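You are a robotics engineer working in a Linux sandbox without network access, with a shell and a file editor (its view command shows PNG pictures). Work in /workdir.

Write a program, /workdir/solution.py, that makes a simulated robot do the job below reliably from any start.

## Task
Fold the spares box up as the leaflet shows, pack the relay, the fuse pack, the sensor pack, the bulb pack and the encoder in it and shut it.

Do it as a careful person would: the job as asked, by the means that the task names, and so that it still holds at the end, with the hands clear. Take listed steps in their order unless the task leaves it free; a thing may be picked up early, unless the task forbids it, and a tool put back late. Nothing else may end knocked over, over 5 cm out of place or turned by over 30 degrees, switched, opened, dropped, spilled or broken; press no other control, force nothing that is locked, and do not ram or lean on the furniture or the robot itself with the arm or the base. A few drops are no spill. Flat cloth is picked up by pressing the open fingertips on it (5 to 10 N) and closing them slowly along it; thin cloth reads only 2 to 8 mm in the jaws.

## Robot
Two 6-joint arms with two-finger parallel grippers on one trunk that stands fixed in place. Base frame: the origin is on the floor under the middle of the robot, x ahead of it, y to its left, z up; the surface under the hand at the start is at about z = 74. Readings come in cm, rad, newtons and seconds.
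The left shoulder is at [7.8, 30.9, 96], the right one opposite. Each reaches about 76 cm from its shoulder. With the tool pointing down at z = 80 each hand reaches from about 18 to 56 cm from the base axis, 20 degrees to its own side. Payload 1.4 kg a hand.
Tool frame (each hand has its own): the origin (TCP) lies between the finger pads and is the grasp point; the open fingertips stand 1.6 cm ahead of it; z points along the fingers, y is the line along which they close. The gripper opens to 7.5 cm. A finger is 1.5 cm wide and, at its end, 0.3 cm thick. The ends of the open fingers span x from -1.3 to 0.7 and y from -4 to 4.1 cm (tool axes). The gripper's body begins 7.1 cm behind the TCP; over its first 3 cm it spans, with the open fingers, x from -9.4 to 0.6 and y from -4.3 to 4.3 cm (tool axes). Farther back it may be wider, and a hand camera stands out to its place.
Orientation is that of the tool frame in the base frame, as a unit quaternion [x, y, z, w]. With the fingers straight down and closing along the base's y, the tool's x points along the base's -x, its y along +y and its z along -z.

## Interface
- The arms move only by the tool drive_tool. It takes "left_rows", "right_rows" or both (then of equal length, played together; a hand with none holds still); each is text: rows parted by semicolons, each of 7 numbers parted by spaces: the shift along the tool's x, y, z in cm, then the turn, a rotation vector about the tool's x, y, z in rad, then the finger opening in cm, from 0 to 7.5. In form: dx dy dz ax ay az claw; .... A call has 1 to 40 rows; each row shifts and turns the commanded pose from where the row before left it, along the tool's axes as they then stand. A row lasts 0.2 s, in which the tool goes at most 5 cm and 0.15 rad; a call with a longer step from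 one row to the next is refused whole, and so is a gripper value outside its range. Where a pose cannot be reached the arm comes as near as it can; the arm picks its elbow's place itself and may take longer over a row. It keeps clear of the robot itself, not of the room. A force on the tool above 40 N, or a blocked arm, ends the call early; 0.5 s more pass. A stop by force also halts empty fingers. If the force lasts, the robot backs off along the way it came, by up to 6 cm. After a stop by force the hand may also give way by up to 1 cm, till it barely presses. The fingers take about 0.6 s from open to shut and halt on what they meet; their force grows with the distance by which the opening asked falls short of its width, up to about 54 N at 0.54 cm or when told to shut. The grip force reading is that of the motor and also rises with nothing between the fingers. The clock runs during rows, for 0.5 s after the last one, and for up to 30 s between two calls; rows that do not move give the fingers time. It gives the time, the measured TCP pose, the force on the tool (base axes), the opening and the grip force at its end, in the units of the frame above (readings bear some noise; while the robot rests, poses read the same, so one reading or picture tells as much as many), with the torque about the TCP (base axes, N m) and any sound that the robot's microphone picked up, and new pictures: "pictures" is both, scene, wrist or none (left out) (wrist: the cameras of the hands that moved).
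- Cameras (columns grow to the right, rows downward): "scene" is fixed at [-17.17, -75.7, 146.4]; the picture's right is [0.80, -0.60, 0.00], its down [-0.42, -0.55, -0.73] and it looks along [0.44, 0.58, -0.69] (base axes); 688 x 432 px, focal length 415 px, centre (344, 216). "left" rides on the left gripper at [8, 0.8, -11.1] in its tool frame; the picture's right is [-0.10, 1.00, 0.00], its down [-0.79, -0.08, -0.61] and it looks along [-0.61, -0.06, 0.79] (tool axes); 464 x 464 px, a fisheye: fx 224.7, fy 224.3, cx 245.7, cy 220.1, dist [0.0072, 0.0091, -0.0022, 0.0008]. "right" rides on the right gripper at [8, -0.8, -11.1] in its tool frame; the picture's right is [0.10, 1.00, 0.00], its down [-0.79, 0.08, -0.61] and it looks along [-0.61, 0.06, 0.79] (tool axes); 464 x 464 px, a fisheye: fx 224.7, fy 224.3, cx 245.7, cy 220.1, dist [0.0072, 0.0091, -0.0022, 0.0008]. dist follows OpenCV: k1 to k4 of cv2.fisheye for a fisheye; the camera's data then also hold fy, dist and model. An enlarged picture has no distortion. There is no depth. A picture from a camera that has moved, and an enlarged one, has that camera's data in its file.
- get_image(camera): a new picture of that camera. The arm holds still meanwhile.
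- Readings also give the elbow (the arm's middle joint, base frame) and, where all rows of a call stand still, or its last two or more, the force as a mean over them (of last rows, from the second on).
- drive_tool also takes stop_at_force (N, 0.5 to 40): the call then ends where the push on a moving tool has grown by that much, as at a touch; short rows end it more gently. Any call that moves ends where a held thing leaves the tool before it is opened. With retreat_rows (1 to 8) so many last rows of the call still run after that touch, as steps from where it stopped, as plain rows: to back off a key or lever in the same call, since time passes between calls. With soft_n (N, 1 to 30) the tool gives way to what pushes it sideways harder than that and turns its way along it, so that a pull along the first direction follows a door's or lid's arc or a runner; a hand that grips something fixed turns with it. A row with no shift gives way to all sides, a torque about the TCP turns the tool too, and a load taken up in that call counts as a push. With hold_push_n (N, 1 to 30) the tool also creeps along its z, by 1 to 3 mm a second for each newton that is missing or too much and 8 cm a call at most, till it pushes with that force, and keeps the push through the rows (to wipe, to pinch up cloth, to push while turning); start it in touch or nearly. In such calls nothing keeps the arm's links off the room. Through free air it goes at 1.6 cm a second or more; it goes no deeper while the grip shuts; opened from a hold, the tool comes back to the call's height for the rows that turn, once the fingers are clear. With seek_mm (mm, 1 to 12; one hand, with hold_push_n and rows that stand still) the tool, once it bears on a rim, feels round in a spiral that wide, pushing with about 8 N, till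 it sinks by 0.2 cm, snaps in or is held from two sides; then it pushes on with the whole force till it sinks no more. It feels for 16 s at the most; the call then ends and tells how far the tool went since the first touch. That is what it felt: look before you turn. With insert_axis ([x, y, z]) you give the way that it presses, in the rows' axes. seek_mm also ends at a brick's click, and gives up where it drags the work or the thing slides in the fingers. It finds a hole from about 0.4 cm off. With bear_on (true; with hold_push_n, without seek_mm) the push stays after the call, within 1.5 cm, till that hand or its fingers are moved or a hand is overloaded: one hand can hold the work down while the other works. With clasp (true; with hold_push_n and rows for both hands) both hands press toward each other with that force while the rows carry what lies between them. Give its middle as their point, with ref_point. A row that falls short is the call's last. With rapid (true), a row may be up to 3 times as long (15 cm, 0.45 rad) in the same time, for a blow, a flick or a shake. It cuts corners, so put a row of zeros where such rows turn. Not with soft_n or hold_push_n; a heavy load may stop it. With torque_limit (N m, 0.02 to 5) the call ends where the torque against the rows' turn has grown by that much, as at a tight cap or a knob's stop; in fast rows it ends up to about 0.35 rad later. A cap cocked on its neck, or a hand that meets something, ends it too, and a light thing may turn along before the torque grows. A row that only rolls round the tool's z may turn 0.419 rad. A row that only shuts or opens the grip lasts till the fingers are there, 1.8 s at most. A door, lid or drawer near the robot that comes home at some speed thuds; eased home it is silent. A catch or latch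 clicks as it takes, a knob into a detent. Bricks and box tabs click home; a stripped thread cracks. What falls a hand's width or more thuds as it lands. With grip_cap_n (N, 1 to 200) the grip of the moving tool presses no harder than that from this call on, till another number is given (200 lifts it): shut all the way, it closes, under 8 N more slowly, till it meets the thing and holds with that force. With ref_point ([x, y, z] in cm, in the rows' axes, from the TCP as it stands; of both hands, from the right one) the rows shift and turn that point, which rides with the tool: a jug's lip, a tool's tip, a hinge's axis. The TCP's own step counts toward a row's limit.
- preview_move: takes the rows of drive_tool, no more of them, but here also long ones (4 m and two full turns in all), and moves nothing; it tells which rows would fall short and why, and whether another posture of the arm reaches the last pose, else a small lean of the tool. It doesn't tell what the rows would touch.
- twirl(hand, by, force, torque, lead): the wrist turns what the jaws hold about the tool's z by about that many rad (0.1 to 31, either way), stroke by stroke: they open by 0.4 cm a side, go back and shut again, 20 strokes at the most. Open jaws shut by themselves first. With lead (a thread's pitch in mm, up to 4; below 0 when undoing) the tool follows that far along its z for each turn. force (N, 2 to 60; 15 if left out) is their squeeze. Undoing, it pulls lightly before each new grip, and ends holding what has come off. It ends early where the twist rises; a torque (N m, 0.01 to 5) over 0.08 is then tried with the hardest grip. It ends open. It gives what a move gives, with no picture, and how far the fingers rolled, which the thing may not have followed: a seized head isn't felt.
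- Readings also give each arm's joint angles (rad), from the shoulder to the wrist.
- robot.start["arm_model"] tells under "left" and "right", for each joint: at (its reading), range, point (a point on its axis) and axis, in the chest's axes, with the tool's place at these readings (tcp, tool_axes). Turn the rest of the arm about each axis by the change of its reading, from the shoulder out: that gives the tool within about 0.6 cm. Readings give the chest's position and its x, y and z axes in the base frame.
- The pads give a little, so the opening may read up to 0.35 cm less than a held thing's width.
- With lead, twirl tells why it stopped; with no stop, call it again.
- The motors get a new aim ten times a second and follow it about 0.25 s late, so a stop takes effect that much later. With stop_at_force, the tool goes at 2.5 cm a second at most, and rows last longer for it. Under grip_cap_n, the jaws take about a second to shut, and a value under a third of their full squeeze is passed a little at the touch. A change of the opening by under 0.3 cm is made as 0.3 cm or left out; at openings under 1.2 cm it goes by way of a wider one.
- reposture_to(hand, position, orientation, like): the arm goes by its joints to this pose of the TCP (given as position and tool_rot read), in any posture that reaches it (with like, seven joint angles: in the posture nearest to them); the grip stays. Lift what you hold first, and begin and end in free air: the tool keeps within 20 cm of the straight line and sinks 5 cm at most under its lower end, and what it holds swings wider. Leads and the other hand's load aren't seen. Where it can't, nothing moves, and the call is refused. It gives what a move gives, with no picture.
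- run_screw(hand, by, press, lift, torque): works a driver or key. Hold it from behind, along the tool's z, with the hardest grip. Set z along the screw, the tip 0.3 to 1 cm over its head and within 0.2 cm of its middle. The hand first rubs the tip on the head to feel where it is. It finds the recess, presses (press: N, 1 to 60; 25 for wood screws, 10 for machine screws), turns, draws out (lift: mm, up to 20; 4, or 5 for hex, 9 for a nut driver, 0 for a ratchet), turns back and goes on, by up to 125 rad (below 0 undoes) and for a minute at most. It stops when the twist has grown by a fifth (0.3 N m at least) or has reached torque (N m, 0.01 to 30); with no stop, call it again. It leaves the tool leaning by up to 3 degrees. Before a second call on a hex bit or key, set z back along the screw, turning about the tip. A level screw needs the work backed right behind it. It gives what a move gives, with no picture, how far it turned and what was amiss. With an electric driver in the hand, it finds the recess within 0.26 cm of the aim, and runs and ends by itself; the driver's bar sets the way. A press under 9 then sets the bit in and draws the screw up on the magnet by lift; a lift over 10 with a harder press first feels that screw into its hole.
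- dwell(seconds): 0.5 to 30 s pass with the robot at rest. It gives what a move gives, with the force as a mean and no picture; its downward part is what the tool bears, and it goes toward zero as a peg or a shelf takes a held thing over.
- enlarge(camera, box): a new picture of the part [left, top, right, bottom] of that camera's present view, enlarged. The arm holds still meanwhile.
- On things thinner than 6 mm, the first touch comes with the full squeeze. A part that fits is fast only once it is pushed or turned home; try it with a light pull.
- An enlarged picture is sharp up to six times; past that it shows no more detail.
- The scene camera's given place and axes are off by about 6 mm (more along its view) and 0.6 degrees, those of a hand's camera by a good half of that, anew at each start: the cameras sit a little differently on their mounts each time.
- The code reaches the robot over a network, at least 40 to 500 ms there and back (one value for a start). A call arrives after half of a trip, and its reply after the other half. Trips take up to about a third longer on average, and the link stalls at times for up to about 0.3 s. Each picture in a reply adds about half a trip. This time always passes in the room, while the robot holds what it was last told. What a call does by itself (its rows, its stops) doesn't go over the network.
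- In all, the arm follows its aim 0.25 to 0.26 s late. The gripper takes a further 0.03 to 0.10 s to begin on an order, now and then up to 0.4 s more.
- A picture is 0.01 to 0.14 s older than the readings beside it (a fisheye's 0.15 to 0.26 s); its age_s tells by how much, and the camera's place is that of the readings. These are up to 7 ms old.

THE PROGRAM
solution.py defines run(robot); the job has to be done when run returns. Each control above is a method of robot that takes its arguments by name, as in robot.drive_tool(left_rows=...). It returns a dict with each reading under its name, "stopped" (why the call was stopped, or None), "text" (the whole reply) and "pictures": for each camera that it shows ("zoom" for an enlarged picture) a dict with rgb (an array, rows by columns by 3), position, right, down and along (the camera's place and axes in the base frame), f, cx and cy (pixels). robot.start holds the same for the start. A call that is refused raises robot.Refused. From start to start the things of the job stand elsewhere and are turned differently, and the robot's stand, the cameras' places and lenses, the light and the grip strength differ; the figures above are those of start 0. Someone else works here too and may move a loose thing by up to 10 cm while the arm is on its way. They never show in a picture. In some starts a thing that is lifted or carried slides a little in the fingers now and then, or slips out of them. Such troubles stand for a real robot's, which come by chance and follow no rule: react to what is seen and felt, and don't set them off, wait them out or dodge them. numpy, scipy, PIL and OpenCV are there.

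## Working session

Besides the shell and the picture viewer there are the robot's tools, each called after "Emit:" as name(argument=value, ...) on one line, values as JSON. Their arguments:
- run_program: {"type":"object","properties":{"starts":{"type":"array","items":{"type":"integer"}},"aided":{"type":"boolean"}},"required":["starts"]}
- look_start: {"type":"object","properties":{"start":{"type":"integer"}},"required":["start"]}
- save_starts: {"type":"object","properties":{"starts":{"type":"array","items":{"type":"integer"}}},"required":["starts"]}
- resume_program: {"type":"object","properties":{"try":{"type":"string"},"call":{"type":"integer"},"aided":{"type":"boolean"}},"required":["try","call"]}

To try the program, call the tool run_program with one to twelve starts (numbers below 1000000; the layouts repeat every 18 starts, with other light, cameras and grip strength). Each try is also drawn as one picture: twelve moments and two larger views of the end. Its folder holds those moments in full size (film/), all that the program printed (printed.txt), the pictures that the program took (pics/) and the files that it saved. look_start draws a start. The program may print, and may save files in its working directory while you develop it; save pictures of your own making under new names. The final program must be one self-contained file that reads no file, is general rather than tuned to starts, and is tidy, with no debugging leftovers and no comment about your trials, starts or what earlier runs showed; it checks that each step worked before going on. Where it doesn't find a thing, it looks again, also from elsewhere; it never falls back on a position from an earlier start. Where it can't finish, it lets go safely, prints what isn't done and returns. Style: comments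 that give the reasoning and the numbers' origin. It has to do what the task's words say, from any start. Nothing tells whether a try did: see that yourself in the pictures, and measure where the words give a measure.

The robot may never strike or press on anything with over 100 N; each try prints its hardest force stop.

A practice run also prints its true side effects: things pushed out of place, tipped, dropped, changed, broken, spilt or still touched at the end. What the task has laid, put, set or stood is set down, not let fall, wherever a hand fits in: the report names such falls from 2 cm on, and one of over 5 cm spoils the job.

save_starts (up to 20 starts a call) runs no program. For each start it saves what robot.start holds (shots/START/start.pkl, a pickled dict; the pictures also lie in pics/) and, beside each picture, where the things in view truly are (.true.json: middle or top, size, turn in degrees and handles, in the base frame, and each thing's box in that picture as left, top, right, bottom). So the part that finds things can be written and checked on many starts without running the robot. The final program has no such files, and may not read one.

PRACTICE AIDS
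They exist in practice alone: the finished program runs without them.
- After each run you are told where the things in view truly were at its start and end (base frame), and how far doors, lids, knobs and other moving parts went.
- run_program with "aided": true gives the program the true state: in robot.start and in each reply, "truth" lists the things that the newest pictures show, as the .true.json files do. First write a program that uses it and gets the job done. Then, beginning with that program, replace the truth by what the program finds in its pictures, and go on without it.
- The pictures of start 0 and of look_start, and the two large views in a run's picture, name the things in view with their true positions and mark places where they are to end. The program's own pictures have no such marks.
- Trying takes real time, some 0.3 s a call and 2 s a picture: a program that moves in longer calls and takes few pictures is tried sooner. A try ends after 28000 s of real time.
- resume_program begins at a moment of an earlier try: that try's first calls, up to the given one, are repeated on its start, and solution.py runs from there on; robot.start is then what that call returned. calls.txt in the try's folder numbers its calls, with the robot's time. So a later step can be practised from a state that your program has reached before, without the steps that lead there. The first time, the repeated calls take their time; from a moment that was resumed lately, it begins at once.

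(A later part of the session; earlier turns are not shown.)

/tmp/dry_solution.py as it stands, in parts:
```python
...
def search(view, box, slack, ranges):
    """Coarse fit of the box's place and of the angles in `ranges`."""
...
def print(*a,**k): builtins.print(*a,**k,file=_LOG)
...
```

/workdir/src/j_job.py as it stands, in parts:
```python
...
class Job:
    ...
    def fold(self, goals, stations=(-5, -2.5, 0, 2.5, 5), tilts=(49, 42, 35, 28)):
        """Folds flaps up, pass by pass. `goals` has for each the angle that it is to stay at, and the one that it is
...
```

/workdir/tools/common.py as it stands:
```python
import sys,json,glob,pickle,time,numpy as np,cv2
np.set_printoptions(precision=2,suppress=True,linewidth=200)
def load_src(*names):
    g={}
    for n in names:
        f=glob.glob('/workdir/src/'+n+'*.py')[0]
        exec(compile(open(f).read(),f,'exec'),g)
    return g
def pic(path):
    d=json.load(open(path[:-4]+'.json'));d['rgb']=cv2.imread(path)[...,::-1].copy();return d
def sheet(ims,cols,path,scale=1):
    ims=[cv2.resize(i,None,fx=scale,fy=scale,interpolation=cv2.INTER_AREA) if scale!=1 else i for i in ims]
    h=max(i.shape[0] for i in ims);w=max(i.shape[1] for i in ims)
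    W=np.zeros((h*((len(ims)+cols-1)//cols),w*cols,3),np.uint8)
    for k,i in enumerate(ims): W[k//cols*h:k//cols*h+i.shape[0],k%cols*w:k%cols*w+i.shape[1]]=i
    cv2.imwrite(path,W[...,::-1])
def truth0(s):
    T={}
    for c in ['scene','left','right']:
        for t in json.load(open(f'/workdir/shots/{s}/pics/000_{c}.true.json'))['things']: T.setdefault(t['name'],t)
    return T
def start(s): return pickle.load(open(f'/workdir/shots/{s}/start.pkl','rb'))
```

```bash
cd /workdir; cat /tmp/e105.py; cat tools/cal59.py | head -70; ls -ld --time-style=full-iso runs/* | awk '{print $7, $9}' | cut -c1-8,19- | awk '{split($2,a,"/"); split(a[2],b,"_"); if (b[1]!=p) print; p=b[1]}' | tail -32; head -c 600 runs/059_start104/calls.txt; cat dev3/hooks.py; cat build.sh
```

```text
import sys;sys.path.insert(0,'/workdir/tools')
from cal59 import *
A={**dict.fromkeys(FRONT[:3]+SIDES+EARS,88),'right wing':88,'left wing':88,'flap':74,'back':16};ims=[]
def tips(arms,f,b):
    h,q,v=view_of(arms,f);T=inv(b.base)@arms[h].true_pose(q);return apply(T,TIP+3.75*Y).round(1),apply(T,TIP-3.75*Y).round(1)
arms,box,F=calib('105');box=Box(pose(turn(Z,176),[38.3,-15.5,74.15])).bent(A);job,go=looker(arms,box);W={'back':(0,92),'lid':(0,92)}
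for n,R in ((909,{}),(914,{}),(932,W),(947,W),(980,W),(998,W),(1028,W)):
    ok,v=go(F[n],R,3,sure=False);print(n,bool(ok),say(job.box),tips(arms,F[n],job.box));ims.append(overlay(v,job.box))
arms,box,F=calib('104');box=locate(view_of(arms,F[898])[2],box.bent(A));job,go=looker(arms,box)
for n,R,P in ((898,{'back':(0,45),'flap':(40,95)},{}),(903,{'flap':(40,95)},{}),(915,{'lid':(35,65),'flap':(40,95)},{'back':90,'lid':51}),(918,{'lid':(40,90)},{'lid':69}),(922,{'lid':(40,90),'flap':(40,95)},{}),(947,W,{}),(1109,W,{}),(1125,W,{}),(1133,W,{})):
    job.hands.box=job.box.bent(P)
    ok,v=go(F[n],R,3,sure=False);print(n,bool(ok),say(job.box),tips(arms,F[n],job.box));ims.append(overlay(v,job.box))
sheet(ims,4,'/tmp/p.png')
"""recalibrate an unaided run from its pictures"""
import sys,os
from common import *
G=load_src(*'abcdefghijk');globals().update({k:v for k,v in G.items() if not k.startswith('__') and k not in('start','run','print')})
def files(run): return {int(os.path.basename(f).split('_')[0]):f for f in glob.glob(f'/workdir/runs/059_start{run}/pics/*.png') if not os.path.basename(f).startswith('000')}
def view_of(arms,f):
    h=f.split('_')[-1][:-4];p=pic(f);a=arms[h];cal=a.cal;a.cal=0*cal;q=a.solve(camera_pose(p)@inv(a.mount));a.cal=cal
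    c,r=a.balls(q,OPEN);return h,q,View(p,a.camera(q),c,r+.5)
def calib(run):
    st=start(int(run)%18);arms={h:Arm(st,h) for h in HANDS};F=files(run);cache=f'/tmp/cal_{run}.pkl'
    if os.path.exists(cache):
        l,r,base=pickle.load(open(cache,'rb'));arms['left'].cal=l;arms['right'].cal=r;return arms,Box(base),F
    b=[arms[h].balls(arms[h].joints(st[h+'_joint angles']),OPEN) for h in HANDS];p=pic(F[1])
    scene=View(p,camera_pose(p),np.vstack([x[0] for x in b]),np.concatenate([x[1] for x in b])+2)
    blank,_=find_blank([scene]);box=refine(scene,search(scene,blank,3,{}),1,STIFF)[0].flat();shots=[]
    for k in sorted(F):
        if k<4: continue
        if 'scene' in F[k]: break
        h,q,view=view_of(arms,F[k])
        _,points,bad=refine(view,search(view,box,4,{}),3,STIFF,(20,12,8,5,3))
        if points and len(points[0])>60+bad:
            shots.append((h,q,view,points));box,err=calibrate(arms,box,shots)
            while max(err)>1.5 and sum(s[0]==h for s in shots)>3:
                del shots[np.argmax(err)];box,err=calibrate(arms,box,shots)
    print('shots',len(shots),np.round(err,2));pickle.dump((arms['left'].cal,arms['right'].cal,box.base),open(cache,'wb'))
    return arms,box,F
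class H0: pass
def looker(arms,box):
    job=object.__new__(Job);job.hands=H0();job.hands.box=box
    def go(f,*a,**k):
        h,q,v=view_of(arms,f);job.hands.picture=lambda h:v
        return job.look(h,*a,**k),v
    return job,go
def say(b): return '%s %.0f '%(b.base[:3,3].round(1),heading(b.base))+' '.join('%s=%.0f'%(n.replace('right ','R').replace('left ','L'),b[n]) for n in NAMES if abs(b[n])>1)
def overlay(v,b):
    im=np.clip(v.rgb,0,255).astype(np.uint8).copy();idx,flat,*_=v.edges(b)
    for p in v.pixel(apply(b.panels()[RIM_PANEL[idx]],flat)): cv2.circle(im,tuple(np.round(p).astype(int)),1,(255,255,0),-1)
    return im
def locate(v,box):
    c=[Box(pose(turn(Z,yaw),[x,y,TABLE+CARD/2]),box.angles) for x in range(30,52,3) for y in range(-25,12,3) for yaw in range(150,211,10)]
    return max(c,key=v.agreement)
if __name__=='__main__':
    for r in sys.argv[1:]: calib(r)
14:08:00 runs/028_start17
14:12:28 runs/029_start17
14:17:42 runs/030_start17
14:20:26 runs/031_start17
14:25:31 runs/032_start17
14:31:38 runs/033_start17
14:40:12 runs/034_start17
14:58:13 runs/035_start17
15:14:56 runs/036_start11
15:41:29 runs/037_start17
16:00:09 runs/038_start17
16:05:10 runs/039_start17
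16:09:54 runs/040_start17
16:26:44 runs/041_start17
16:51:13 runs/042_start17
17:12:54 runs/043_start17
17:34:29 runs/044_start17
17:50:55 runs/045_start0
18:29:26 runs/046_start17
20:16:48 runs/047_start0
21:30:58 runs/048_start1
23:38:16 runs/049_start0
00:56:46 runs/050_start1
01:43:23 runs/051_start13
01:54:04 runs/052_start13
02:58:21 runs/053_start0
04:33:58 runs/054_start19
05:20:13 runs/055_start24
05:37:29 runs/056_start24
06:41:18 runs/057_start20
07:38:01 runs/058_start13
08:37:52 runs/059_start100
1 0.1 s get_image
2 1.2 s drive_tool
3 2.1 s drive_tool
4 4.2 s reposture_to
5 6.8 s drive_tool
6 7.8 s reposture_to
7 12.6 s drive_tool
8 13.4 s drive_tool
9 18.7 s drive_tool
10 19.5 s drive_tool
11 23.2 s drive_tool
12 24.0 s drive_tool
13 27.6 s drive_tool
14 28.4 s drive_tool
15 34.4 s drive_tool
16 35.2 s drive_tool
17 40.5 s drive_tool
18 41.4 s drive_tool
19 45.9 s drive_tool
20 46.7 s drive_tool
21 51.5 s drive_tool
22 52.4 s drive_tool
23 56.7 s drive_tool
24 60.4 s drive_tool
25 61.3 s drive_tool
26 67.5 s drive_tool
27 68.3 s drive_tool
28 71.6 s drive_tool
29 72.5 s drive_tool
30 

# ======================================================================== development hooks
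import pickle, glob, os, time, traceback, builtins
np.set_printoptions(precision=2, suppress=True, linewidth=220)
_LOG=open('log.txt','w',buffering=1)
def print(*a,**k): builtins.print(*a,**k,file=_LOG)
SHORT={'front wall':'front','wall top':'top','inner wall':'inner','back wall':'back','lid flap':'flap','left lid wing':'left wing','right lid wing':'right wing'}
ABBR=lambda n:n.replace('right ','R').replace('left ','L').replace('front ear','fe').replace('back ear','be')
class Spy:
    """counts the calls, keeps the truth"""
    def __init__(s, robot):
        s.ff=None; s._r=robot; s.start=robot.start; s.Refused=robot.Refused; s.n=0; s.truth={}; s.fresh={}; s.t=0; s.lastpic=-1; s.note(robot.start)
    def note(s, r):
        s.t=r.get('time_s',s.t)
        if r.get('pictures'): s.lastpic=s.n
        if r.get('truth'):
            s.fresh={t['name']:t for t in r['truth']}; s.truth.update(s.fresh)
        for l in r.get('text','').split('\n'):
            if l and not re.match(r'(left_|right_|(left|right) joints allow|stops so far|time_s|chest|picture|truth|stopped)',l): print('   [%d] %s'%(s.n,l[:170]))
        if r.get('stopped'): print('   [%d] STOP %s'%(s.n,r['stopped'][:170]),s.ff,r.get('left_force'),r.get('right_force'))
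        s.ff=(r.get('left_force'),r.get('right_force'))
    def __getattr__(s, k):
        f=getattr(s._r,k)
        def g(**kw):
            r=f(**kw); s.n+=1; s.note(r); return r
        return g
    def angles(s, fresh=True):
        return {SHORT.get(n[11:],n[11:]):t['now'] for n,t in (s.fresh if fresh else s.truth).items() if n.startswith('spares box ') and 'now' in t}
    def base(s):
        t=s.truth.get('spares box'); return t and (*t['centre'],t['yaw'],t['tilt'])
    def item(s, item):
        t=s.truth.get(item.name)
        return 'at %s %.0f true %s'%(item.T[:2,3].round(1),heading(item.T),t and (*t['centre'],t['yaw'],t.get('tilt'),'' if item.name in s.fresh else 'old'))
    def say(s, tag=''):
        print('  T[%d %.0fs] %s'%(s.n,s.t,tag), s.base(), ' '.join('%s=%.0f'%(ABBR(n),a) for n,a in s.angles().items() if abs(a)>.7))
def plain(o):
    if isinstance(o,(Hands,Arm,Room,Box,Job,Item,Planner)): return ('#obj',type(o).__name__,plain({k:v for k,v in o.__dict__.items() if not(k=='robot' or k=='hands' and isinstance(o,Planner))}))
    if isinstance(o,View): return None
    if isinstance(o,Counter): return o
    if isinstance(o,dict): return {k:plain(v) for k,v in o.items() if k not in('pictures','truth')}
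    if isinstance(o,list): return [plain(v) for v in o]
    return o
def save(job, tag):
    H=job.hands;spy=H.robot
    pickle.dump((spy.n,spy.t,tag,H.now['left_joint angles'],H.now['right_joint angles'],spy.truth,plain(job)),open('ck_%d_%s.pkl'%(spy.n,tag),'wb'))
    print('CK',spy.n,tag,'%.0fs'%spy.t)
def build(o):
    if isinstance(o,tuple) and len(o)==3 and isinstance(o[0],str) and o[0]=='#obj':
        x=object.__new__(globals()[o[1]]); x.__dict__.update(build(o[2])); return x
    if isinstance(o,Counter): return o
    if isinstance(o,dict): return {k:build(v) for k,v in o.items()}
    if isinstance(o,list): return [build(v) for v in o]
    return o
def revive(c,spy):
    job=build(c[6]);job.hands.robot=spy;job.planner.hands=job.hands;job.tried=(None,)
    return job
def restore(spy):
    st=spy.start; best=None
    for f in sorted(glob.glob('/workdir/runs/*/ck_*_s[0-9].pkl'),reverse=True)[:900]:
        c=pickle.load(open(f,'rb'))
        d=abs(c[1]-st['time_s'])*.01+norm(np.array(c[3])-st['left_joint angles'])+norm(np.array(c[4])-st['right_joint angles'])
        if best is None or d<best[0]: best=(d,f,c)
    d,f,c=best; print('restored',f,'%.3f'%d)
    job=revive(c,spy);job.hands.now.update(st); spy.n=c[0]; spy.truth={**c[5],**spy.truth}
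    return job,int(c[2][1:])
def room_picture(H,name):
    r=H.room;im=np.zeros(GRID.shape,np.uint8);im[r.inland>0]=(160,90,60);im[r.things]=(0,200,0);im[r.to_tall==0]=(255,255,255)
    for P,col in ((H.box.cloud(),(0,200,255)),(H.litter(),(0,0,255))):
        c=np.clip(np.round((P[:,:2]-CORNER)/CELL).astype(int),0,[219,319]);im[c[:,0],c[:,1]]=col
    if name: cv2.imwrite(name,im[::-1,::-1])
    return im[::-1,::-1]
def _tell(s,way,tag):
    H=s.hands;h=way.hand;spy=H.robot;op=H.opening(h)
    M=inv(s.box.base@way.frame)@H.pose(h)
    print('     %s: in'%tag,apply(M,way.finger(op,-1)),'out',apply(M,way.finger(op,1)),'tilt %.1f op %.2f g%.0f'%(atan(M[0,2],-M[2,2]),op,H.now[h+'_gripper_force']),'F',np.round(H.now[h+'_force']).astype(int))
    if way.name=='back' and spy.start.get('truth'):
        H.call('get_image',camera='scene');spy.say()
Job.tell=_tell
_look=Job.look
def look(s,h,ranges={},slack=1.5,rival=None,sure=True):
    before=s.box;spy=s.hands.robot;t0=time.process_time()
    ok=_look(s,h,ranges,slack,rival,sure);H=s.hands;b=s.box;t=spy.angles(False)
    pickle.dump(dict(pic=dict(H.now['pictures'][h]),T=H.arm[h].camera(H.joints(h)),base=before.base,angles=before.angles,ranges=ranges,slack=slack,rival=rival,truth=t,fresh=spy.angles(),tbase=spy.base(),after=(b.base,b.angles),
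        balls=[H.arm[k].balls(H.joints(k),H.opening(k)) for k in HANDS],h=h),open('look_%03d.pkl'%spy.n,'wb'))
    D=inv(before.base)@b.base
    print('  look[%d %.0fs]'%(spy.n,spy.t),h[0],'ok' if ok else 'BAD','d',D[:3,3],'%.1f'%heading(D),'at',b.base[:2,3].round(1),'%.0f'%heading(b.base),'true',spy.base(),' '.join('%s=%.0f/%s'%(ABBR(n),b[n],'%.0f'%t[n]+('' if n in spy.angles() else '?') if n in t else '?') for n in NAMES if abs(b[n])>1 or abs(t.get(n,0))>1),'cpu%.1f'%(time.process_time()-t0))
    return ok
Job.look=look
def begin(robot):
    spy=Spy(robot)
    if robot.start['time_s']>0: return restore(spy)
    return Job(spy),0
def proceed(job,first,last=99):
    for k,(name,step) in list(enumerate(job.steps()))[first:last]:
        print('=====',name);t0=time.process_time()
        step()
        if k==0:
            room_picture(job.hands,'room.png')
            for i in job.hands.loose: print('  ',i.name,job.hands.robot.item(i))
        save(job,'s%d'%(k+1));print('   cpu %.0f'%(time.process_time()-t0))
Item.stuck=False
LAST=99
def run(robot):
    job,k=begin(robot)
    try:
        proceed(job,k,LAST);print('ALL DONE');builtins.print('ALL DONE',job.hands.clicks)
    except Exception as e: print(traceback.format_exc()[-1500:]);builtins.print('FAILED',repr(e))
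    try: job.hands.retire()
    except Exception as e: print(traceback.format_exc()[-1500:])
    print('END %.0fs'%job.hands.robot.t)
#!/bin/bash
cd /workdir; cat src/*.py "$@" > solution.py; python3 -c "import ast;ast.parse(open('solution.py').read())"
```

```bash
cd /workdir; sed -n 1,112p src/f_hands.py; sed -n 180,248p src/f_hands.py; cat src/k_main.py; sed -n 236,256p src/j_job.py
```

```text
# ---------------------------------------------------------------------------------------------------- moving
# Where an idle hand waits (joint angles): folded up high on its own side, pointing down and away from the work.
PARKED = {"left": np.array([.5, -.2, 1.7, 1.2, 0, 0]), "right": np.array([-.9, -.2, 1.7, 1.2, 0, 0])}
NOTHING = np.zeros((0, 3))


class Hands:
    """Drives the arms, by aims for their joints, and keeps them off the room, the box, the items and each other."""

    def __init__(self, robot):
        self.robot, self.now = robot, dict(robot.start)
        self.arm = {h: Arm(robot.start, h) for h in HANDS}
        self.aim = {h: self.joints(h) for h in HANDS}
        self.claw = {h: OPEN for h in HANDS}
        self.bias = {h: np.zeros(6) for h in HANDS}      # how far the joints rest short of their aims
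        self.adrift = set(HANDS)                         # hands whose aim is known only roughly, as after a stop
        self.room = self.box = self.carrier = None       # `carrier` is the hand that has an item, if one has
        self.loose, self.clicks = [], 0                  # the items that lie about, and the clicks heard

    def call(self, name, **arguments):
        try:
            self.now.update(getattr(self.robot, name)(**arguments))
        except self.robot.Refused as refusal:
            raise Failed("the robot refused a move (%s)" % refusal) from None
        self.clicks += self.now["text"].count("click")

    def joints(self, h):
        return self.arm[h].joints(self.now[h + "_joint angles"])

    def pose(self, h):
        return self.arm[h].true_pose(self.joints(h))

    def opening(self, h):
        return self.now[h + "_opening"]

    def litter(self, but=None):
        return np.vstack([NOTHING] + [item.cloud() for item in self.loose if item is not but])

    def play(self, h, postures, claws=None, lead=0, step=4.0, still=0, repairs=8, pictures="none", **options):
        """Goes through the postures, with the aim `lead` beyond each, by at most `step` cm a row, and stays for `still`
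        rows more. Returns why the robot stopped short, if it did."""
        arm, aims = self.arm[h], np.reshape(postures + lead, (-1, 6))
        claws = np.broadcast_to(np.clip(self.claw[h] if claws is None else claws, 0, OPEN), len(aims))
        path = [np.r_[self.aim[h], self.claw[h]]]
        for goal in np.c_[np.clip(aims, arm.low + .02, arm.high - .02), claws]:
            T = arm.read_pose(np.linspace(path[-1], goal, 11)[:, :6])
            D = inv(T[:-1]) @ T[1:]
            count = 10 * max(norm(D[:, :3, 3]).max() / step, norm(rotvec(D[:, :3, :3])).max() / min(.14, step * .06))
            path += list(np.linspace(path[-1], goal, int(count) + 2)[1:])
        path = np.array(path + path[-1:] * still)
        for first in range(0, len(path) - 1, 40):
            part = path[first:first + 41]
            T = arm.read_pose(part[:, :6])
            D = inv(T[:-1]) @ T[1:]
            rows = ";".join(" ".join("%.6f" % v for v in row) for row in np.c_[D[:, :3, 3], rotvec(D[:, :3, :3]), part[1:, 6]])
            self.call("drive_tool", **{h + "_rows": rows}, **options, pictures=pictures if first + 41 >= len(path) else "none")
            self.aim[h], self.claw[h], why = part[-1, :6], part[-1, 6], self.now["stopped"]
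            if why:
                row = re.search(r"row (\d+)", why)
                rest = path[first + min(int(row[1]) if row else 40, len(part) - 1):]
                self.stopped(h, rest[0, 6], repairs)
                # The robot also stops whenever card that pressed on the pads comes free, as it does in folding.
                if "held thing" in why and self.carrier != h and repairs:
                    return self.play(h, rest[:, :6], rest[:, 6], step=step, repairs=repairs - 1, pictures=pictures, **options)
                return why
            if "out of reach" in self.now["text"]:
                self.aim[h] = self.joints(h) + np.broadcast_to(lead, aims.shape)[-1]
                self.adrift.add(h)
                return "out of reach"
        return None

    def stopped(self, h, claw, repairs):
        """After a stop the robot aims both hands where they stand, so one that holds the box down needs its push anew."""
        other, aim = OTHER[h], self.aim[OTHER[h]]
        self.aim, self.claw[h], self.adrift = {k: self.joints(k) for k in HANDS}, claw, set(HANDS)
        if repairs and norm(aim - self.aim[other]) > .1:
            self.play(other, aim, step=1.2, repairs=0)

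    def follow(self, h, poses, claws=None, push=None, **options):
        """Goes through true tool poses. `push` is (force, point of the tool) for the hand to bear on something."""
        q = self.arm[h].solve(np.asarray(poses))
        return self.play(h, q, claws, self.bias[h] + (self.arm[h].give(q, *push) if push else 0), **options)

    def settle(self, h, T, claw=None, within=.25, **options):
        """Goes straight to T in free air, and aims off by what sag and friction leave, till the fingertips are there."""
        here = self.pose(h)
        stopped = self.follow(h, blend(here, T, np.linspace(0, 1, int(norm(T[:3, 3] - here[:3, 3]) / 2.5) + 2)[1:]), claw, **options)
        for _ in range(2):
            if stopped or norm(apply(self.pose(h), TIP) - apply(T, TIP)) < within:
                break
            self.bias[h] = np.clip(self.bias[h] + self.arm[h].solve(T) - self.joints(h), -.06, .06)
            stopped = self.follow(h, T)
        if stopped:
            raise Failed("the %s hand did not get to the work (%s)" % (h, stopped))

    def resync(self, h):
        """Rows are steps from the robot's own aim, so in free air that aim is set anew wherever it may differ from ours."""
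        if h in self.adrift:
            aim = self.joints(h)
            try:
                self.call("reposture_to", hand=h, position=self.now[h + "_position"], orientation=self.now[h + "_tool_rot"],
                          like=self.now[h + "_joint angles"])
            except Failed:                 # refused right beside the robot's own body; the rough aim will do to get away
                return
            self.aim[h] = aim
            self.adrift.discard(h)

    def wait(self, seconds):
        self.call("dwell", seconds=seconds)

        raise Failed("the %s hand did not get to its place" % h)

    def park(self, h, alone=False):
        if norm(self.joints(h) - PARKED[h]) > .2:
            self.travel(h, PARKED[h], alone=alone)

    def withdraw(self):
        """From wherever a step broke off, each hand stops pushing, sets down what it carries, lets go and draws back."""
        for h in HANDS:
            if self.carrier == h and self.opening(h) > 1:
                T = self.pose(h)
                self.follow(h, raised(T, TABLE + .6 - apply(T, TIP)[2]), step=1, stop_at_force=10)
            # The box may not be where it is thought to be, so a hand that is low or has a grip counts as near it, too.
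            near = self.clearance(h, self.joints(h), self.opening(h), np.vstack([self.box.cloud(), self.litter()])) < 1.5
            if near or apply(self.pose(h), TIP)[2] < TABLE + 12 or self.opening(h) > self.claw[h] + .1:
                self.play(h, self.joints(h), lead=self.bias[h], step=2)
                self.play(h, self.aim[h], self.opening(h) + 2.5, still=2)
                back = self.pose(h) @ pose(p=-3 * Z)
                q = self.arm[h].solve(np.array([raised(back, up) for up in (0, 4, 8)]))
                self.play(h, np.vstack([self.joints(h), q[self.arm[h].room(q) > -5]]), lead=self.bias[h], step=2)
        self.carrier = None

    def retire(self):
        """Leaves both hands empty and, as far as they can get there, parked."""
        for move in (self.withdraw, lambda: self.park("left"), lambda: self.park("right")) if self.room else ():
            try:
                move()
            except Failed as failure:
                print("The hands may not be clear: %s." % failure)

    def picture(self, camera):
        """A hand's picture is up to 0.26 s older than the readings, so it is taken after a row of rest."""
        if camera in HANDS:
            self.play(camera, self.aim[camera], pictures="wrist")
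        if camera not in HANDS or self.now["stopped"]:
            self.call("get_image", camera=camera)
        picture = self.now["pictures"][camera]
        balls = [self.arm[h].balls(self.joints(h), self.opening(h)) for h in HANDS]
        return View(picture, self.arm[camera].camera(self.joints(camera)) if camera in HANDS else camera_pose(picture),
                    np.vstack([c for c, _ in balls]), np.concatenate([r + (.5 if h == camera else 2) for h, (_, r) in zip(HANDS, balls)]))

    def viewpoints(self, h, points, near, far, count=4000):
        """Postures at which the hand's camera is `near` to `far` cm from these points, and how well it sees each:
        1 above the fingertips, 0.4 lower down, where the fingers hide half of the picture, 0 outside it."""
        arm, random = self.arm[h], np.random.default_rng(0)
        along = unit(np.c_[random.uniform(-1.3, 1.3, (count, 2)), -np.ones(count)])
        R = frame(along, random.normal(size=(count, 3)))
        eye = points.mean(0) - along * random.uniform(near, far, (count, 1))
        q = arm.solve(pose(R @ turn(X, -random.uniform(8, 30, count)), eye) @ inv(arm.mount))
        q = q[arm.room(q) > 10]
        q = q[self.clearance(h, q, OPEN, self.box.cloud(), PARKED[OTHER[h]]) > 5] if len(q) else q
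        d = unit(apply(inv(arm.camera(q))[:, None], points))
        return q, ((abs(d[..., :2]).max(-1) < sin(50)) & (d[..., 2] > .4) & (d[..., 1] < .35)) * np.where(d[..., 1] < -.17, 1, .4)

    def vantage(self, points, eye, used=()):
        """Takes a camera to where it sees the points from near `eye`, but not from where it has been `used` already.
        Returns its hand."""
        choices = []
        for h in HANDS:
            q, shown = self.viewpoints(h, points, 20, 38)
            eyes = self.arm[h].camera(q)[:, :3, 3]
            cost = norm(eyes - eye) / 5 + 10 * (1 - shown.mean(1)) + .5 * norm(q - self.joints(h)) + sum(5 * (norm(eyes - e) < 9) for e in used)
            choices += [(cost.min(), h, q[cost.argmin()])] if len(q) else []
        if not choices:
            return None
        _, h, q = min(choices, key=lambda choice: choice[0])
        self.park(OTHER[h])
        self.travel(h, q, OPEN)
        return h


def run(robot):
    job = Job(robot)
    steps = job.steps()
    try:
        while steps:
            steps[0][1]()
            steps.pop(0)
    except Exception as failure:           # whatever the trouble is, the hands must still let go
        print("Not done: %s; %s." % (", ".join(name for name, _ in steps), failure))
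    if not steps and job.hands.clicks < 2:
        print("Not sure: the front wall's tabs were not both heard to click home.")
    job.hands.retire()
        else:
            # On the narrow top of the front wall, a push toward the lid keeps the fingers from sliding off outward.
            high = holder.stands[0, 2] > 1
            hands.settle(holder.hand, self.box.base @ raised(holder.poses[1], 1), within=.15 if high else .4)
            self.bear(holder.hand, self.box.base @ raised(holder.poses[1], -.2), holder.point, holder.force, 2.5 * high * self.box.base[:3, 1])
            print("     holder at", apply(inv(self.box.base) @ hands.pose(holder.hand), holder.point))  # dbg
        self.look(way.hand)
        return way, holder

    def shove(self, way, first, last, stride, most, tries=4):
        """Pushes along the way's path against a crease. The arm yields by about 1 cm for every 2 N, so it goes by
        strides, and after each the push is corrected, by `most` N at most, for what the fingertip is off. Returns the
        angle that the tip has got to."""
        hands, h, base = self.hands, way.hand, self.box.base
        tips = apply(base @ way.path, way.points)
        goal, reached, forward, aside = first, first, 0.0, np.zeros(3)
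        for _ in range(3 * (last - first) // stride + tries):
            part = np.r_[goal + 3:min(reached + stride, last):3, max(goal, min(reached + stride, last))]
            goal, ahead = part[-1], rotate(base, way.ahead[part])
            push = rotate(base, way.pushes[part]) + forward * ahead + aside
            if hands.follow(h, base @ way.path[part], way.claws[part], (push, way.points[part]), step=1.5):
```

```bash
cd /workdir; ls -ld --time-style=full-iso old/*05[0-9]* | cut -c30-; for r in 051_start13 052_start13 055_start24 056_start24 058_start13; do ls -l --time-style=full-iso runs/$r | awk 'NR>1{print $7}' | sort | cut -c1-8 | sed -n '1p;$p' | tr '\n' ' '; head -c 100 runs/$r/log.txt | head -1; tail -1 runs/$r/log.txt; done
cat > /tmp/st.py <<'E'
import glob,re
for f in sorted(glob.glob('/workdir/runs/05[347]_*/log.txt')):
    t=open(f).read()
    if '===== shutting' not in t: continue
    a=t.split("===== folding the lid's")[-1];fold,rest=a.split('===== raising the lid');rz,rest=rest.split('===== packing');pk,sh=rest.split('===== shutting')
    fl=lambda s:re.findall(r'flap=(\d+)/(\d+)',s)
    T=[l for l in sh.split('\n') if l.startswith('  T[')]
    g=lambda l,n:(re.search(r' '+n+r'=(-?\d+)',l) or [0,'-'])[1]
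    key=re.findall(r"\('Raise', '([a-z ]+)'.*cost (\S+)",rz)
    print(f.split('/')[3],'fold',fl(fold)[-1:],'n',fold.count("'Fold', 'flap'"),key,fl(rz)[-1:],re.findall(r'back=(\d+/\d+)',rz)[-1:],'|',' '.join('b%s,l%s,f%s,t%s'%(g(l,'back'),g(l,'lid'),g(l,'flap'),(re.search(r', ([\d.]+)\) ',l) or [0,'?'])[1]) for l in T[:3]+T[-1:]),'retry',sh.count('Trying'),re.findall(r'lid=(\d+/\d+)',sh)[-1:])
E
python3 /tmp/st.py; sed -n '/===== raising the lid/,/===== packing/p;/===== shutting/,$p' runs/057_start20/log.txt | cut -c1-230
```

```text
25 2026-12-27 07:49:44.822892700 +0000 old/final_059.py
00:00:00 01:43:23 restored /workdir/runs/050_start13/ck_306_s3.pkl 0.000
restored /workdir/runs/050_start13/ck_306_s3.pkl 0.000
00:00:00 01:54:03 restored /workdir/runs/050_start13/ck_306_s3.pkl 0.000
END 1176s
00:00:00 05:20:13 restored /workdir/runs/054_start24/ck_277_s3.pkl 0.000
END 1207s
00:00:00 05:37:29 restored /workdir/runs/054_start24/ck_277_s3.pkl 0.000
END 1121s
00:00:00 07:38:01 ===== finding the blank and the items
END 1791s
053_start0 fold [('86', '86')] n 3 [('flap', '3.3')] [('90', '86')] ['18/19'] | b-,l10,f86,t0 b-,l69,f86,t0 b-,l72,f95,t0 b-,l92,f88,t0 retry 0 ['89/91']
053_start10 fold [('82', '81')] n 3 [('flap', '3.5')] [('81', '82')] ['18/19'] | b-,l10,f82,t0 b-,l70,f82,t0 b-,l75,f83,t0 b-,l92,f88,t0 retry 0 ['90/91']
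053_start11 fold [('80', '81')] n 4 [('right wing', '3.6')] [('80', '81')] ['19/20'] | b-,l10,f81,t0 b-,l68,f81,t0 b90,l70,f91,t0 b90,l92,f88,t0 retry 0 ['91/92']
053_start13 fold [('84', '83')] n 2 [('right wing', '4.0')] [('84', '83')] ['19/20'] | b-,l9,f83,t0 b-,l68,f83,t0 b-,l71,f105,t0 b-,l92,f88,t0 retry 0 ['91/91']
053_start14 fold [('79', '79')] n 3 [('flap', '3.5')] [('79', '79')] ['18/19'] | b-,l10,f79,t0 b-,l68,f79,t0 b-,l71,f91,t0 b-,l92,f88,t0 retry 0 ['90/92']
053_start15 fold [('85', '85')] n 3 [('right wing', '2.9')] [('85', '85')] ['20/20'] | b-,l57,f85,t0 b-,l48,f86,t0 b-,l69,f81,t0 b-,l92,f88,t0 retry 0 ['89/91']
053_start2 fold [('84', '84')] n 3 [('right wing', '3.8')] [('86', '84')] ['19/20'] | b-,l10,f84,t0 b-,l69,f84,t0 b-,l73,f92,t0 b-,l92,f88,t0 retry 0 ['95/91']
053_start23 fold [('84', '85')] n 3 [('right wing', '3.2')] [('85', '85')] ['19/20'] | b-,l10,f85,t0 b-,l69,f85,t0 b-,l72,f85,t0 b90,l92,f89,t0 retry 0 ['93/91']
053_start7 fold [('86', '85')] n 3 [('flap', '3.4')] [('90', '86')] ['18/19'] | b-,l9,f86,t0 b-,l69,f86,t0 b-,l72,f100,t0 b-,l92,f88,t0 retry 0 ['93/92']
053_start8 fold [('84', '83')] n 3 [('flap', '4.4')] [('84', '84')] ['17/18'] | b-,l10,f84,t0 b-,l67,f84,t0 b-,l71,f91,t0 b-,l92,f88,t0 retry 0 ['89/91']
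053_start9 fold [('86', '86')] n 3 [('flap', '5.1')] [('88', '86')] ['18/18'] | b-,l10,f86,t0 b-,l69,f86,t0 b-,l75,f82,t0 b-,l92,f88,t0 retry 0 ['89/91']
054_start19 fold [('77', '75')] n 2 [('flap', '3.1')] [('76', '82')] ['19/19'] | b-,l10,f82,t0 b-,l68,f81,t0 b-,l67,f96,t0 b-,l92,f88,t0 retry 0 ['90/91']
054_start21 fold [('75', '74')] n 4 [('flap', '4.2')] [('75', '74')] ['18/19'] | b-,l10,f74,t0 b-,l68,f74,t0 b-,l73,f106,t0 b-,l92,f88,t0 retry 0 ['90/92']
054_start22 fold [('76', '76')] n 3 [('right wing', '4.5')] [('77', '76')] ['18/19'] | b-,l10,f76,t0 b-,l68,f76,t0 b-,l71,f95,t0 b-,l92,f88,t0 retry 0 ['94/92']
054_start25 fold [('77', '76')] n 2 [('flap', '3.4')] [('76', '79')] ['19/20'] | b-,l10,f79,t0 b-,l66,f79,t0 b-,l68,f122,t0 b-,l92,f88,t0 retry 0 ['90/92']
054_start28 fold [('76', '75')] n 2 [('right wing', '4.9')] [('76', '75')] ['19/20'] | b-,l10,f75,t0 b-,l68,f75,t0 b-,l72,f100,t0 b-,l92,f88,t0 retry 0 ['92/92']
054_start30 fold [('78', '77')] n 3 [('right wing', '4.8')] [('79', '77')] ['19/19'] | b-,l10,f77,t0 b-,l70,f77,t0 b-,l70,f94,t0 b-,l92,f88,t0 retry 0 ['93/92']
054_start34 fold [('80', '80')] n 3 [('right wing', '4.0')] [('81', '80')] ['19/20'] | b-,l41,f80,t0 b-,l69,f80,t0 b-,l73,f95,t0 b-,l92,f88,t0 retry 0 ['90/91']
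054_start35 fold [('75', '74')] n 2 [('right wing', '6.1')] [('74', '74')] ['22/22'] | b-,l9,f74,t0 b-,l69,f74,t0 b-,l72,f104,t0 b-,l92,f88,t0 retry 0 ['90/92']
054_start41 fold [('75', '74')] n 2 [('flap', '3.7')] [('75', '75')] ['18/19'] | b-,l10,f75,t0 b-,l30,f75,t0 b-,l30,f75,t0 b-,l92,f88,t0 retry 0 ['90/92']
054_start45 fold [('78', '77')] n 2 [('right wing', '1.8')] [('76', '77')] ['19/20'] | b-,l19,f77,t0 b-,l68,f77,t0 b-,l67,f92,t0 b-,l92,f88,t0 retry 0 ['95/92']
057_start20 fold [('81', '79')] n 3 [('flap', '5.0')] [('80', '80')] ['18/18'] | b-,l10,f79,t0 b-,l72,f79,t0 b-,l72,f97,t0 b-,l92,f88,t0 retry 0 ['90/92']
057_start26 fold [('77', '76')] n 2 [('flap', '3.4')] [('76', '77')] ['18/19'] | b-,l10,f77,t0 b-,l68,f77,t0 b-,l72,f102,t0 b-,l92,f88,t0 retry 0 ['91/92']
057_start29 fold [('79', '79')] n 2 [('right wing', '3.1')] [('79', '79')] ['19/19'] | b-,l9,f79,t0 b-,l68,f79,t0 b-,l71,f104,t0 b-,l92,f88,t0 retry 0 ['89/92']
057_start36 fold [('77', '78')] n 3 [('left wing', '3.2')] [('77', '77')] ['20/20'] | b-,l10,f77,t0 b-,l69,f77,t0 b-,l69,f97,t0 b-,l92,f88,t0 retry 0 ['89/92']
057_start42 fold [('70', '71')] n 3 [('right wing', '3.3')] [('71', '71')] ['21/21'] | b-,l10,f71,t0 b-,l68,f71,t0 b-,l70,f96,t0 b-,l92,f88,t0 retry 0 ['96/92']
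057_start51 fold [('82', '80')] n 4 [('flap', '4.1')] [('82', '80')] ['19/18'] | b-,l13,f80,t0 b-,l69,f80,t0 b-,l70,f118,t0 b-,l92,f88,t0 retry 0 ['89/92']
057_start59 fold [('77', '76')] n 2 [('right wing', '3.0')] [('78', '76')] ['19/20'] | b-,l10,f76,t0 b-,l70,f76,t0 b-,l74,f92,t0 b-,l92,f88,t0 retry 0 ['97/92']
057_start63 fold [('74', '74')] n 2 [('right wing', '3.0')] [('76', '74')] ['18/19'] | b-,l10,f74,t0 b-,l69,f74,t0 b-,l75,f97,t0 b-,l92,f88,t0 retry 0 ['96/92']
===== raising the lid
('Raise', 'flap', -2, 'right', -1, 30) ('Hold', 'right side', 'left', -4, 1, 12, 16.0, 2.9, np.int64(4), 0) cost 5.0
  look[735 1723s] l ok d [-0.48 -0.07  0.07] -0.1 at [50.  -7.5] 166 true (48.4, -7.0, 74.2, 167.0, 0) front=90/90 top=88/82 inner=91/97 flap=81/79 Rside=89/89 Rfe=88/90 Rbe=86/88 Rwing=88/88? Lside=91/89? Lfe=88/90? Lbe=86/86? Lw
  look[741 1731s] r ok d [0.56 0.44 0.22] -0.7 at [49.3 -7.8] 166 true (47.9, -7.0, 74.6, 166.0, 3) front=90/90 top=88/82 inner=91/97 flap=80/79 Rside=89/89 Rfe=88/90 Rbe=86/87 Rwing=87/88? Lside=91/89? Lfe=88/90? Lbe=86/86? Lwing
     gripped: in [-0.06 -0.12  2.25] out [ 0.14 -0.12  2.25] tilt -0.9 op 0.20 g57 F [ 0 -1  2]
    goal 18 at 16 lag 0.9 off [ 0.05  0.39 -0.78] fw 1.0 op 0.2 g58
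    goal 34 at 34 lag -0.0 off [0.   0.06 0.05] fw 1.0 op 0.2 g58
    goal 52 at 52 lag 0.1 off [-0.06  0.16  0.09] fw 1.1 op 0.2 g58
    goal 56 at 56 lag 0.2 off [-0.01  0.23  0.07] fw 1.3 op 0.2 g58
     swung: in [-10.84   0.07  18.16] out [-10.73   0.07  18.32] tilt 55.8 op 0.20 g58 F [-5 -5 -1]
  look[756 1768s] r ok d [ 0.08 -0.32 -0.21] 0.5 at [49.3 -7.5] 166 true (48.0, -7.0, 74.1, 167.0, 0) front=90/90 top=88/82 inner=91/97 back=18/18 flap=80/80? Rside=89/90 Rfe=87/90 Rbe=86/87 Rwing=87/88 Lside=91/89? Lfe=88/90? Lbe
CK 756 s6 1768s
   cpu 2
===== packing the items
===== shutting the lid
('Shut', 2.5, -42, 'right', -1, 15) ('Press', (-2.5, -7.82, 4.85), 'left', 30, -16, -45) cost 4.6
  look[886 2003s] l ok d [-0.18 -0.01 -0.03] -0.3 at [43.8 -9.6] -180 true (42.4, -9.0, 74.1, -179.0, 0) front=90/90 top=88/82 inner=91/97 back=16/17? lid=-0/-2 flap=80/79 Rside=89/89? Rfe=84/90 Rbe=86/87? Rwing=89/88 Lside=91/89 
     holder at [-2.19 -7.82  4.8 ]
  look[890 2008s] r ok d [ 0.31 -0.28 -0.06] -0.1 at [43.5 -9.4] -180 true (42.4, -9.0, 74.1, -179.0, 0) front=90/91 top=87/82 inner=91/97 back=15/17? lid=-0/-2 flap=79/79 Rside=89/89? Rfe=84/91 Rbe=86/87? Rwing=88/88 Lside=91/89 
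     up: in [-6.26 -0.13 21.05] out [-0.86 -0.14 15.84] tilt -44.0 op 7.50 g0 F [ 3 -3  0]
   [896] taken
  T[896 2018s]  (42.4, -9.1, 74.1, -179.0, 0) top=82 flap=79 inner=97 front=91 lid=10 Rwing=88 Rfe=91 Lside=89 Lwing=86
    goal 20 at 20 lag -0.4 off [ 0.48 -0.35 -0.27] fw -0.5 op 7.5 g0
    goal 38 at 38 lag -0.2 off [ 0.35 -0.08 -0.2 ] fw -0.7 op 7.5 g0
    goal 51 at 51 lag -0.2 off [ 0.12 -0.13 -0.15] fw -1.0 op 7.5 g1
  look[903 2030s] r ok d [-0.15 -0.22  0.04] 0.2 at [43.7 -9.1] -180 true (42.4, -9.1, 74.1, -179.0, 0) front=90/90 top=87/82 inner=91/97 back=90/17? lid=53/52 flap=81/79 Rside=89/89 Rfe=84/90 Rbe=90/87? Rwing=88/88 Lside=91/89? L
    goal 60 at 60 lag -0.5 off [ 0.26 -0.16 -0.44] fw -0.6 op 7.5 g1
    goal 69 at 69 lag -0.3 off [ 0.24 -0.04 -0.31] fw -0.9 op 7.5 g1
  look[906 2034s] r ok d [ 0.05 -0.04  0.03] -0.1 at [43.6 -9.1] -180 true (42.4, -9.1, 74.1, -179.0, 0) front=92/90 top=87/82 inner=91/97 back=90/17? lid=72/71 flap=82/79 Rside=89/89 Rfe=84/90 Rbe=90/87? Rwing=88/88 Lside=91/89? 
  look[910 2039s] r ok d [-0.11  0.3  -0.01] -0.1 at [43.7 -9.4] -180 true (42.4, -9.1, 74.1, -179.0, 0) front=89/90 top=87/82 inner=91/97 back=91/17? lid=70/70 flap=82/79 Rside=90/89 Rfe=86/90 Rbe=90/87? Rwing=88/88 Lside=91/89? 
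     tilted: in [-17.38  -0.05   6.18] out [-10.3   -0.05   8.65] tilt 19.2 op 7.50 g0 F [5 6 0]
   [914] taken
  T[914 2043s]  (42.4, -9.1, 74.1, -179.0, 0) flap=79 top=82 inner=97 front=90 Rfe=90 lid=72 Rwing=88 Rside=89 Lwing=87
     pushed 4.0: in [-15.13  -0.08   7.09] out [-9.68 -0.08  8.93] tilt 18.7 op 5.75 g1 F [ 8 11  1]
   [916] taken
  T[916 2045s]  (42.4, -9.1, 74.1, -179.0, 0) flap=97 top=82 lid=72 inner=97 front=90 Rfe=90 Rwing=88 Rside=89 Lwing=87
     lowered: in [-14.9   -0.08   5.28] out [-10.87  -0.08   6.3 ] tilt 14.2 op 4.15 g3 F [1 2 4]
   [918] taken
  T[918 2047s]  (42.4, -9.1, 74.1, -179.0, 0) flap=109 top=82 inner=97 front=90 Rfe=90 lid=84 Rwing=88 Rside=89 Lwing=88
     pressed 2: in [-17.76  -0.29   6.49] out [-10.34  -0.35   5.39] tilt -8.3 op 7.50 g0 F [1 1 1]
   [921] taken
  T[921 2051s]  (42.1, -7.6, 74.1, 178.0, 0) top=82 flap=89 lid=91 inner=97 front=90 Rfe=90 Rwing=88 Rside=89 Rbe=91
     pressed 2: in [-17.78  -0.34   6.28] out [-10.37  -0.4    5.15] tilt -8.6 op 7.50 g0 F [2 2 3]
   [923] taken
  T[923 2052s]  (42.1, -7.6, 74.1, 178.0, 0) top=82 flap=88 lid=92 inner=97 front=90 Rfe=90 Rwing=88 Rside=89 Rbe=92
     pressed 7: in [-18.12  -0.38   6.14] out [-10.73  -0.4    4.9 ] tilt -9.5 op 7.50 g0 F [ 1 -1  6]
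   [925] taken
  T[925 2054s]  (42.1, -7.6, 74.1, 178.0, 0) top=82 inner=97 lid=92 flap=88 front=90 Rfe=90 Rwing=88 Rside=90 Rbe=94
     pressed 12: in [-18.16  -0.42   6.11] out [-10.77  -0.44   4.86] tilt -9.6 op 7.50 g0 F [-4 -5 10]
   [927] taken
  T[927 2056s]  (42.1, -7.6, 74.1, 178.0, 0) top=82 inner=97 lid=92 flap=88 front=90 Rfe=90 Rwing=88 Rside=90 Rbe=94
  look[932 2077s] l ok d [ 0.17 -1.09  0.08] -2.6 at [43.6 -8.3] 178 true (42.1, -7.6, 74.1, 178.0, 0) front=87/90 top=87/82 inner=91/97 back=89/87 lid=90/92 flap=82/88 Rside=92/90 Rfe=86/90 Rbe=90/89 Rwing=88/88 Lside=92/90 Lfe=8
CK 932 s8 2077s
   cpu 8
ALL DONE
END 2084s
```

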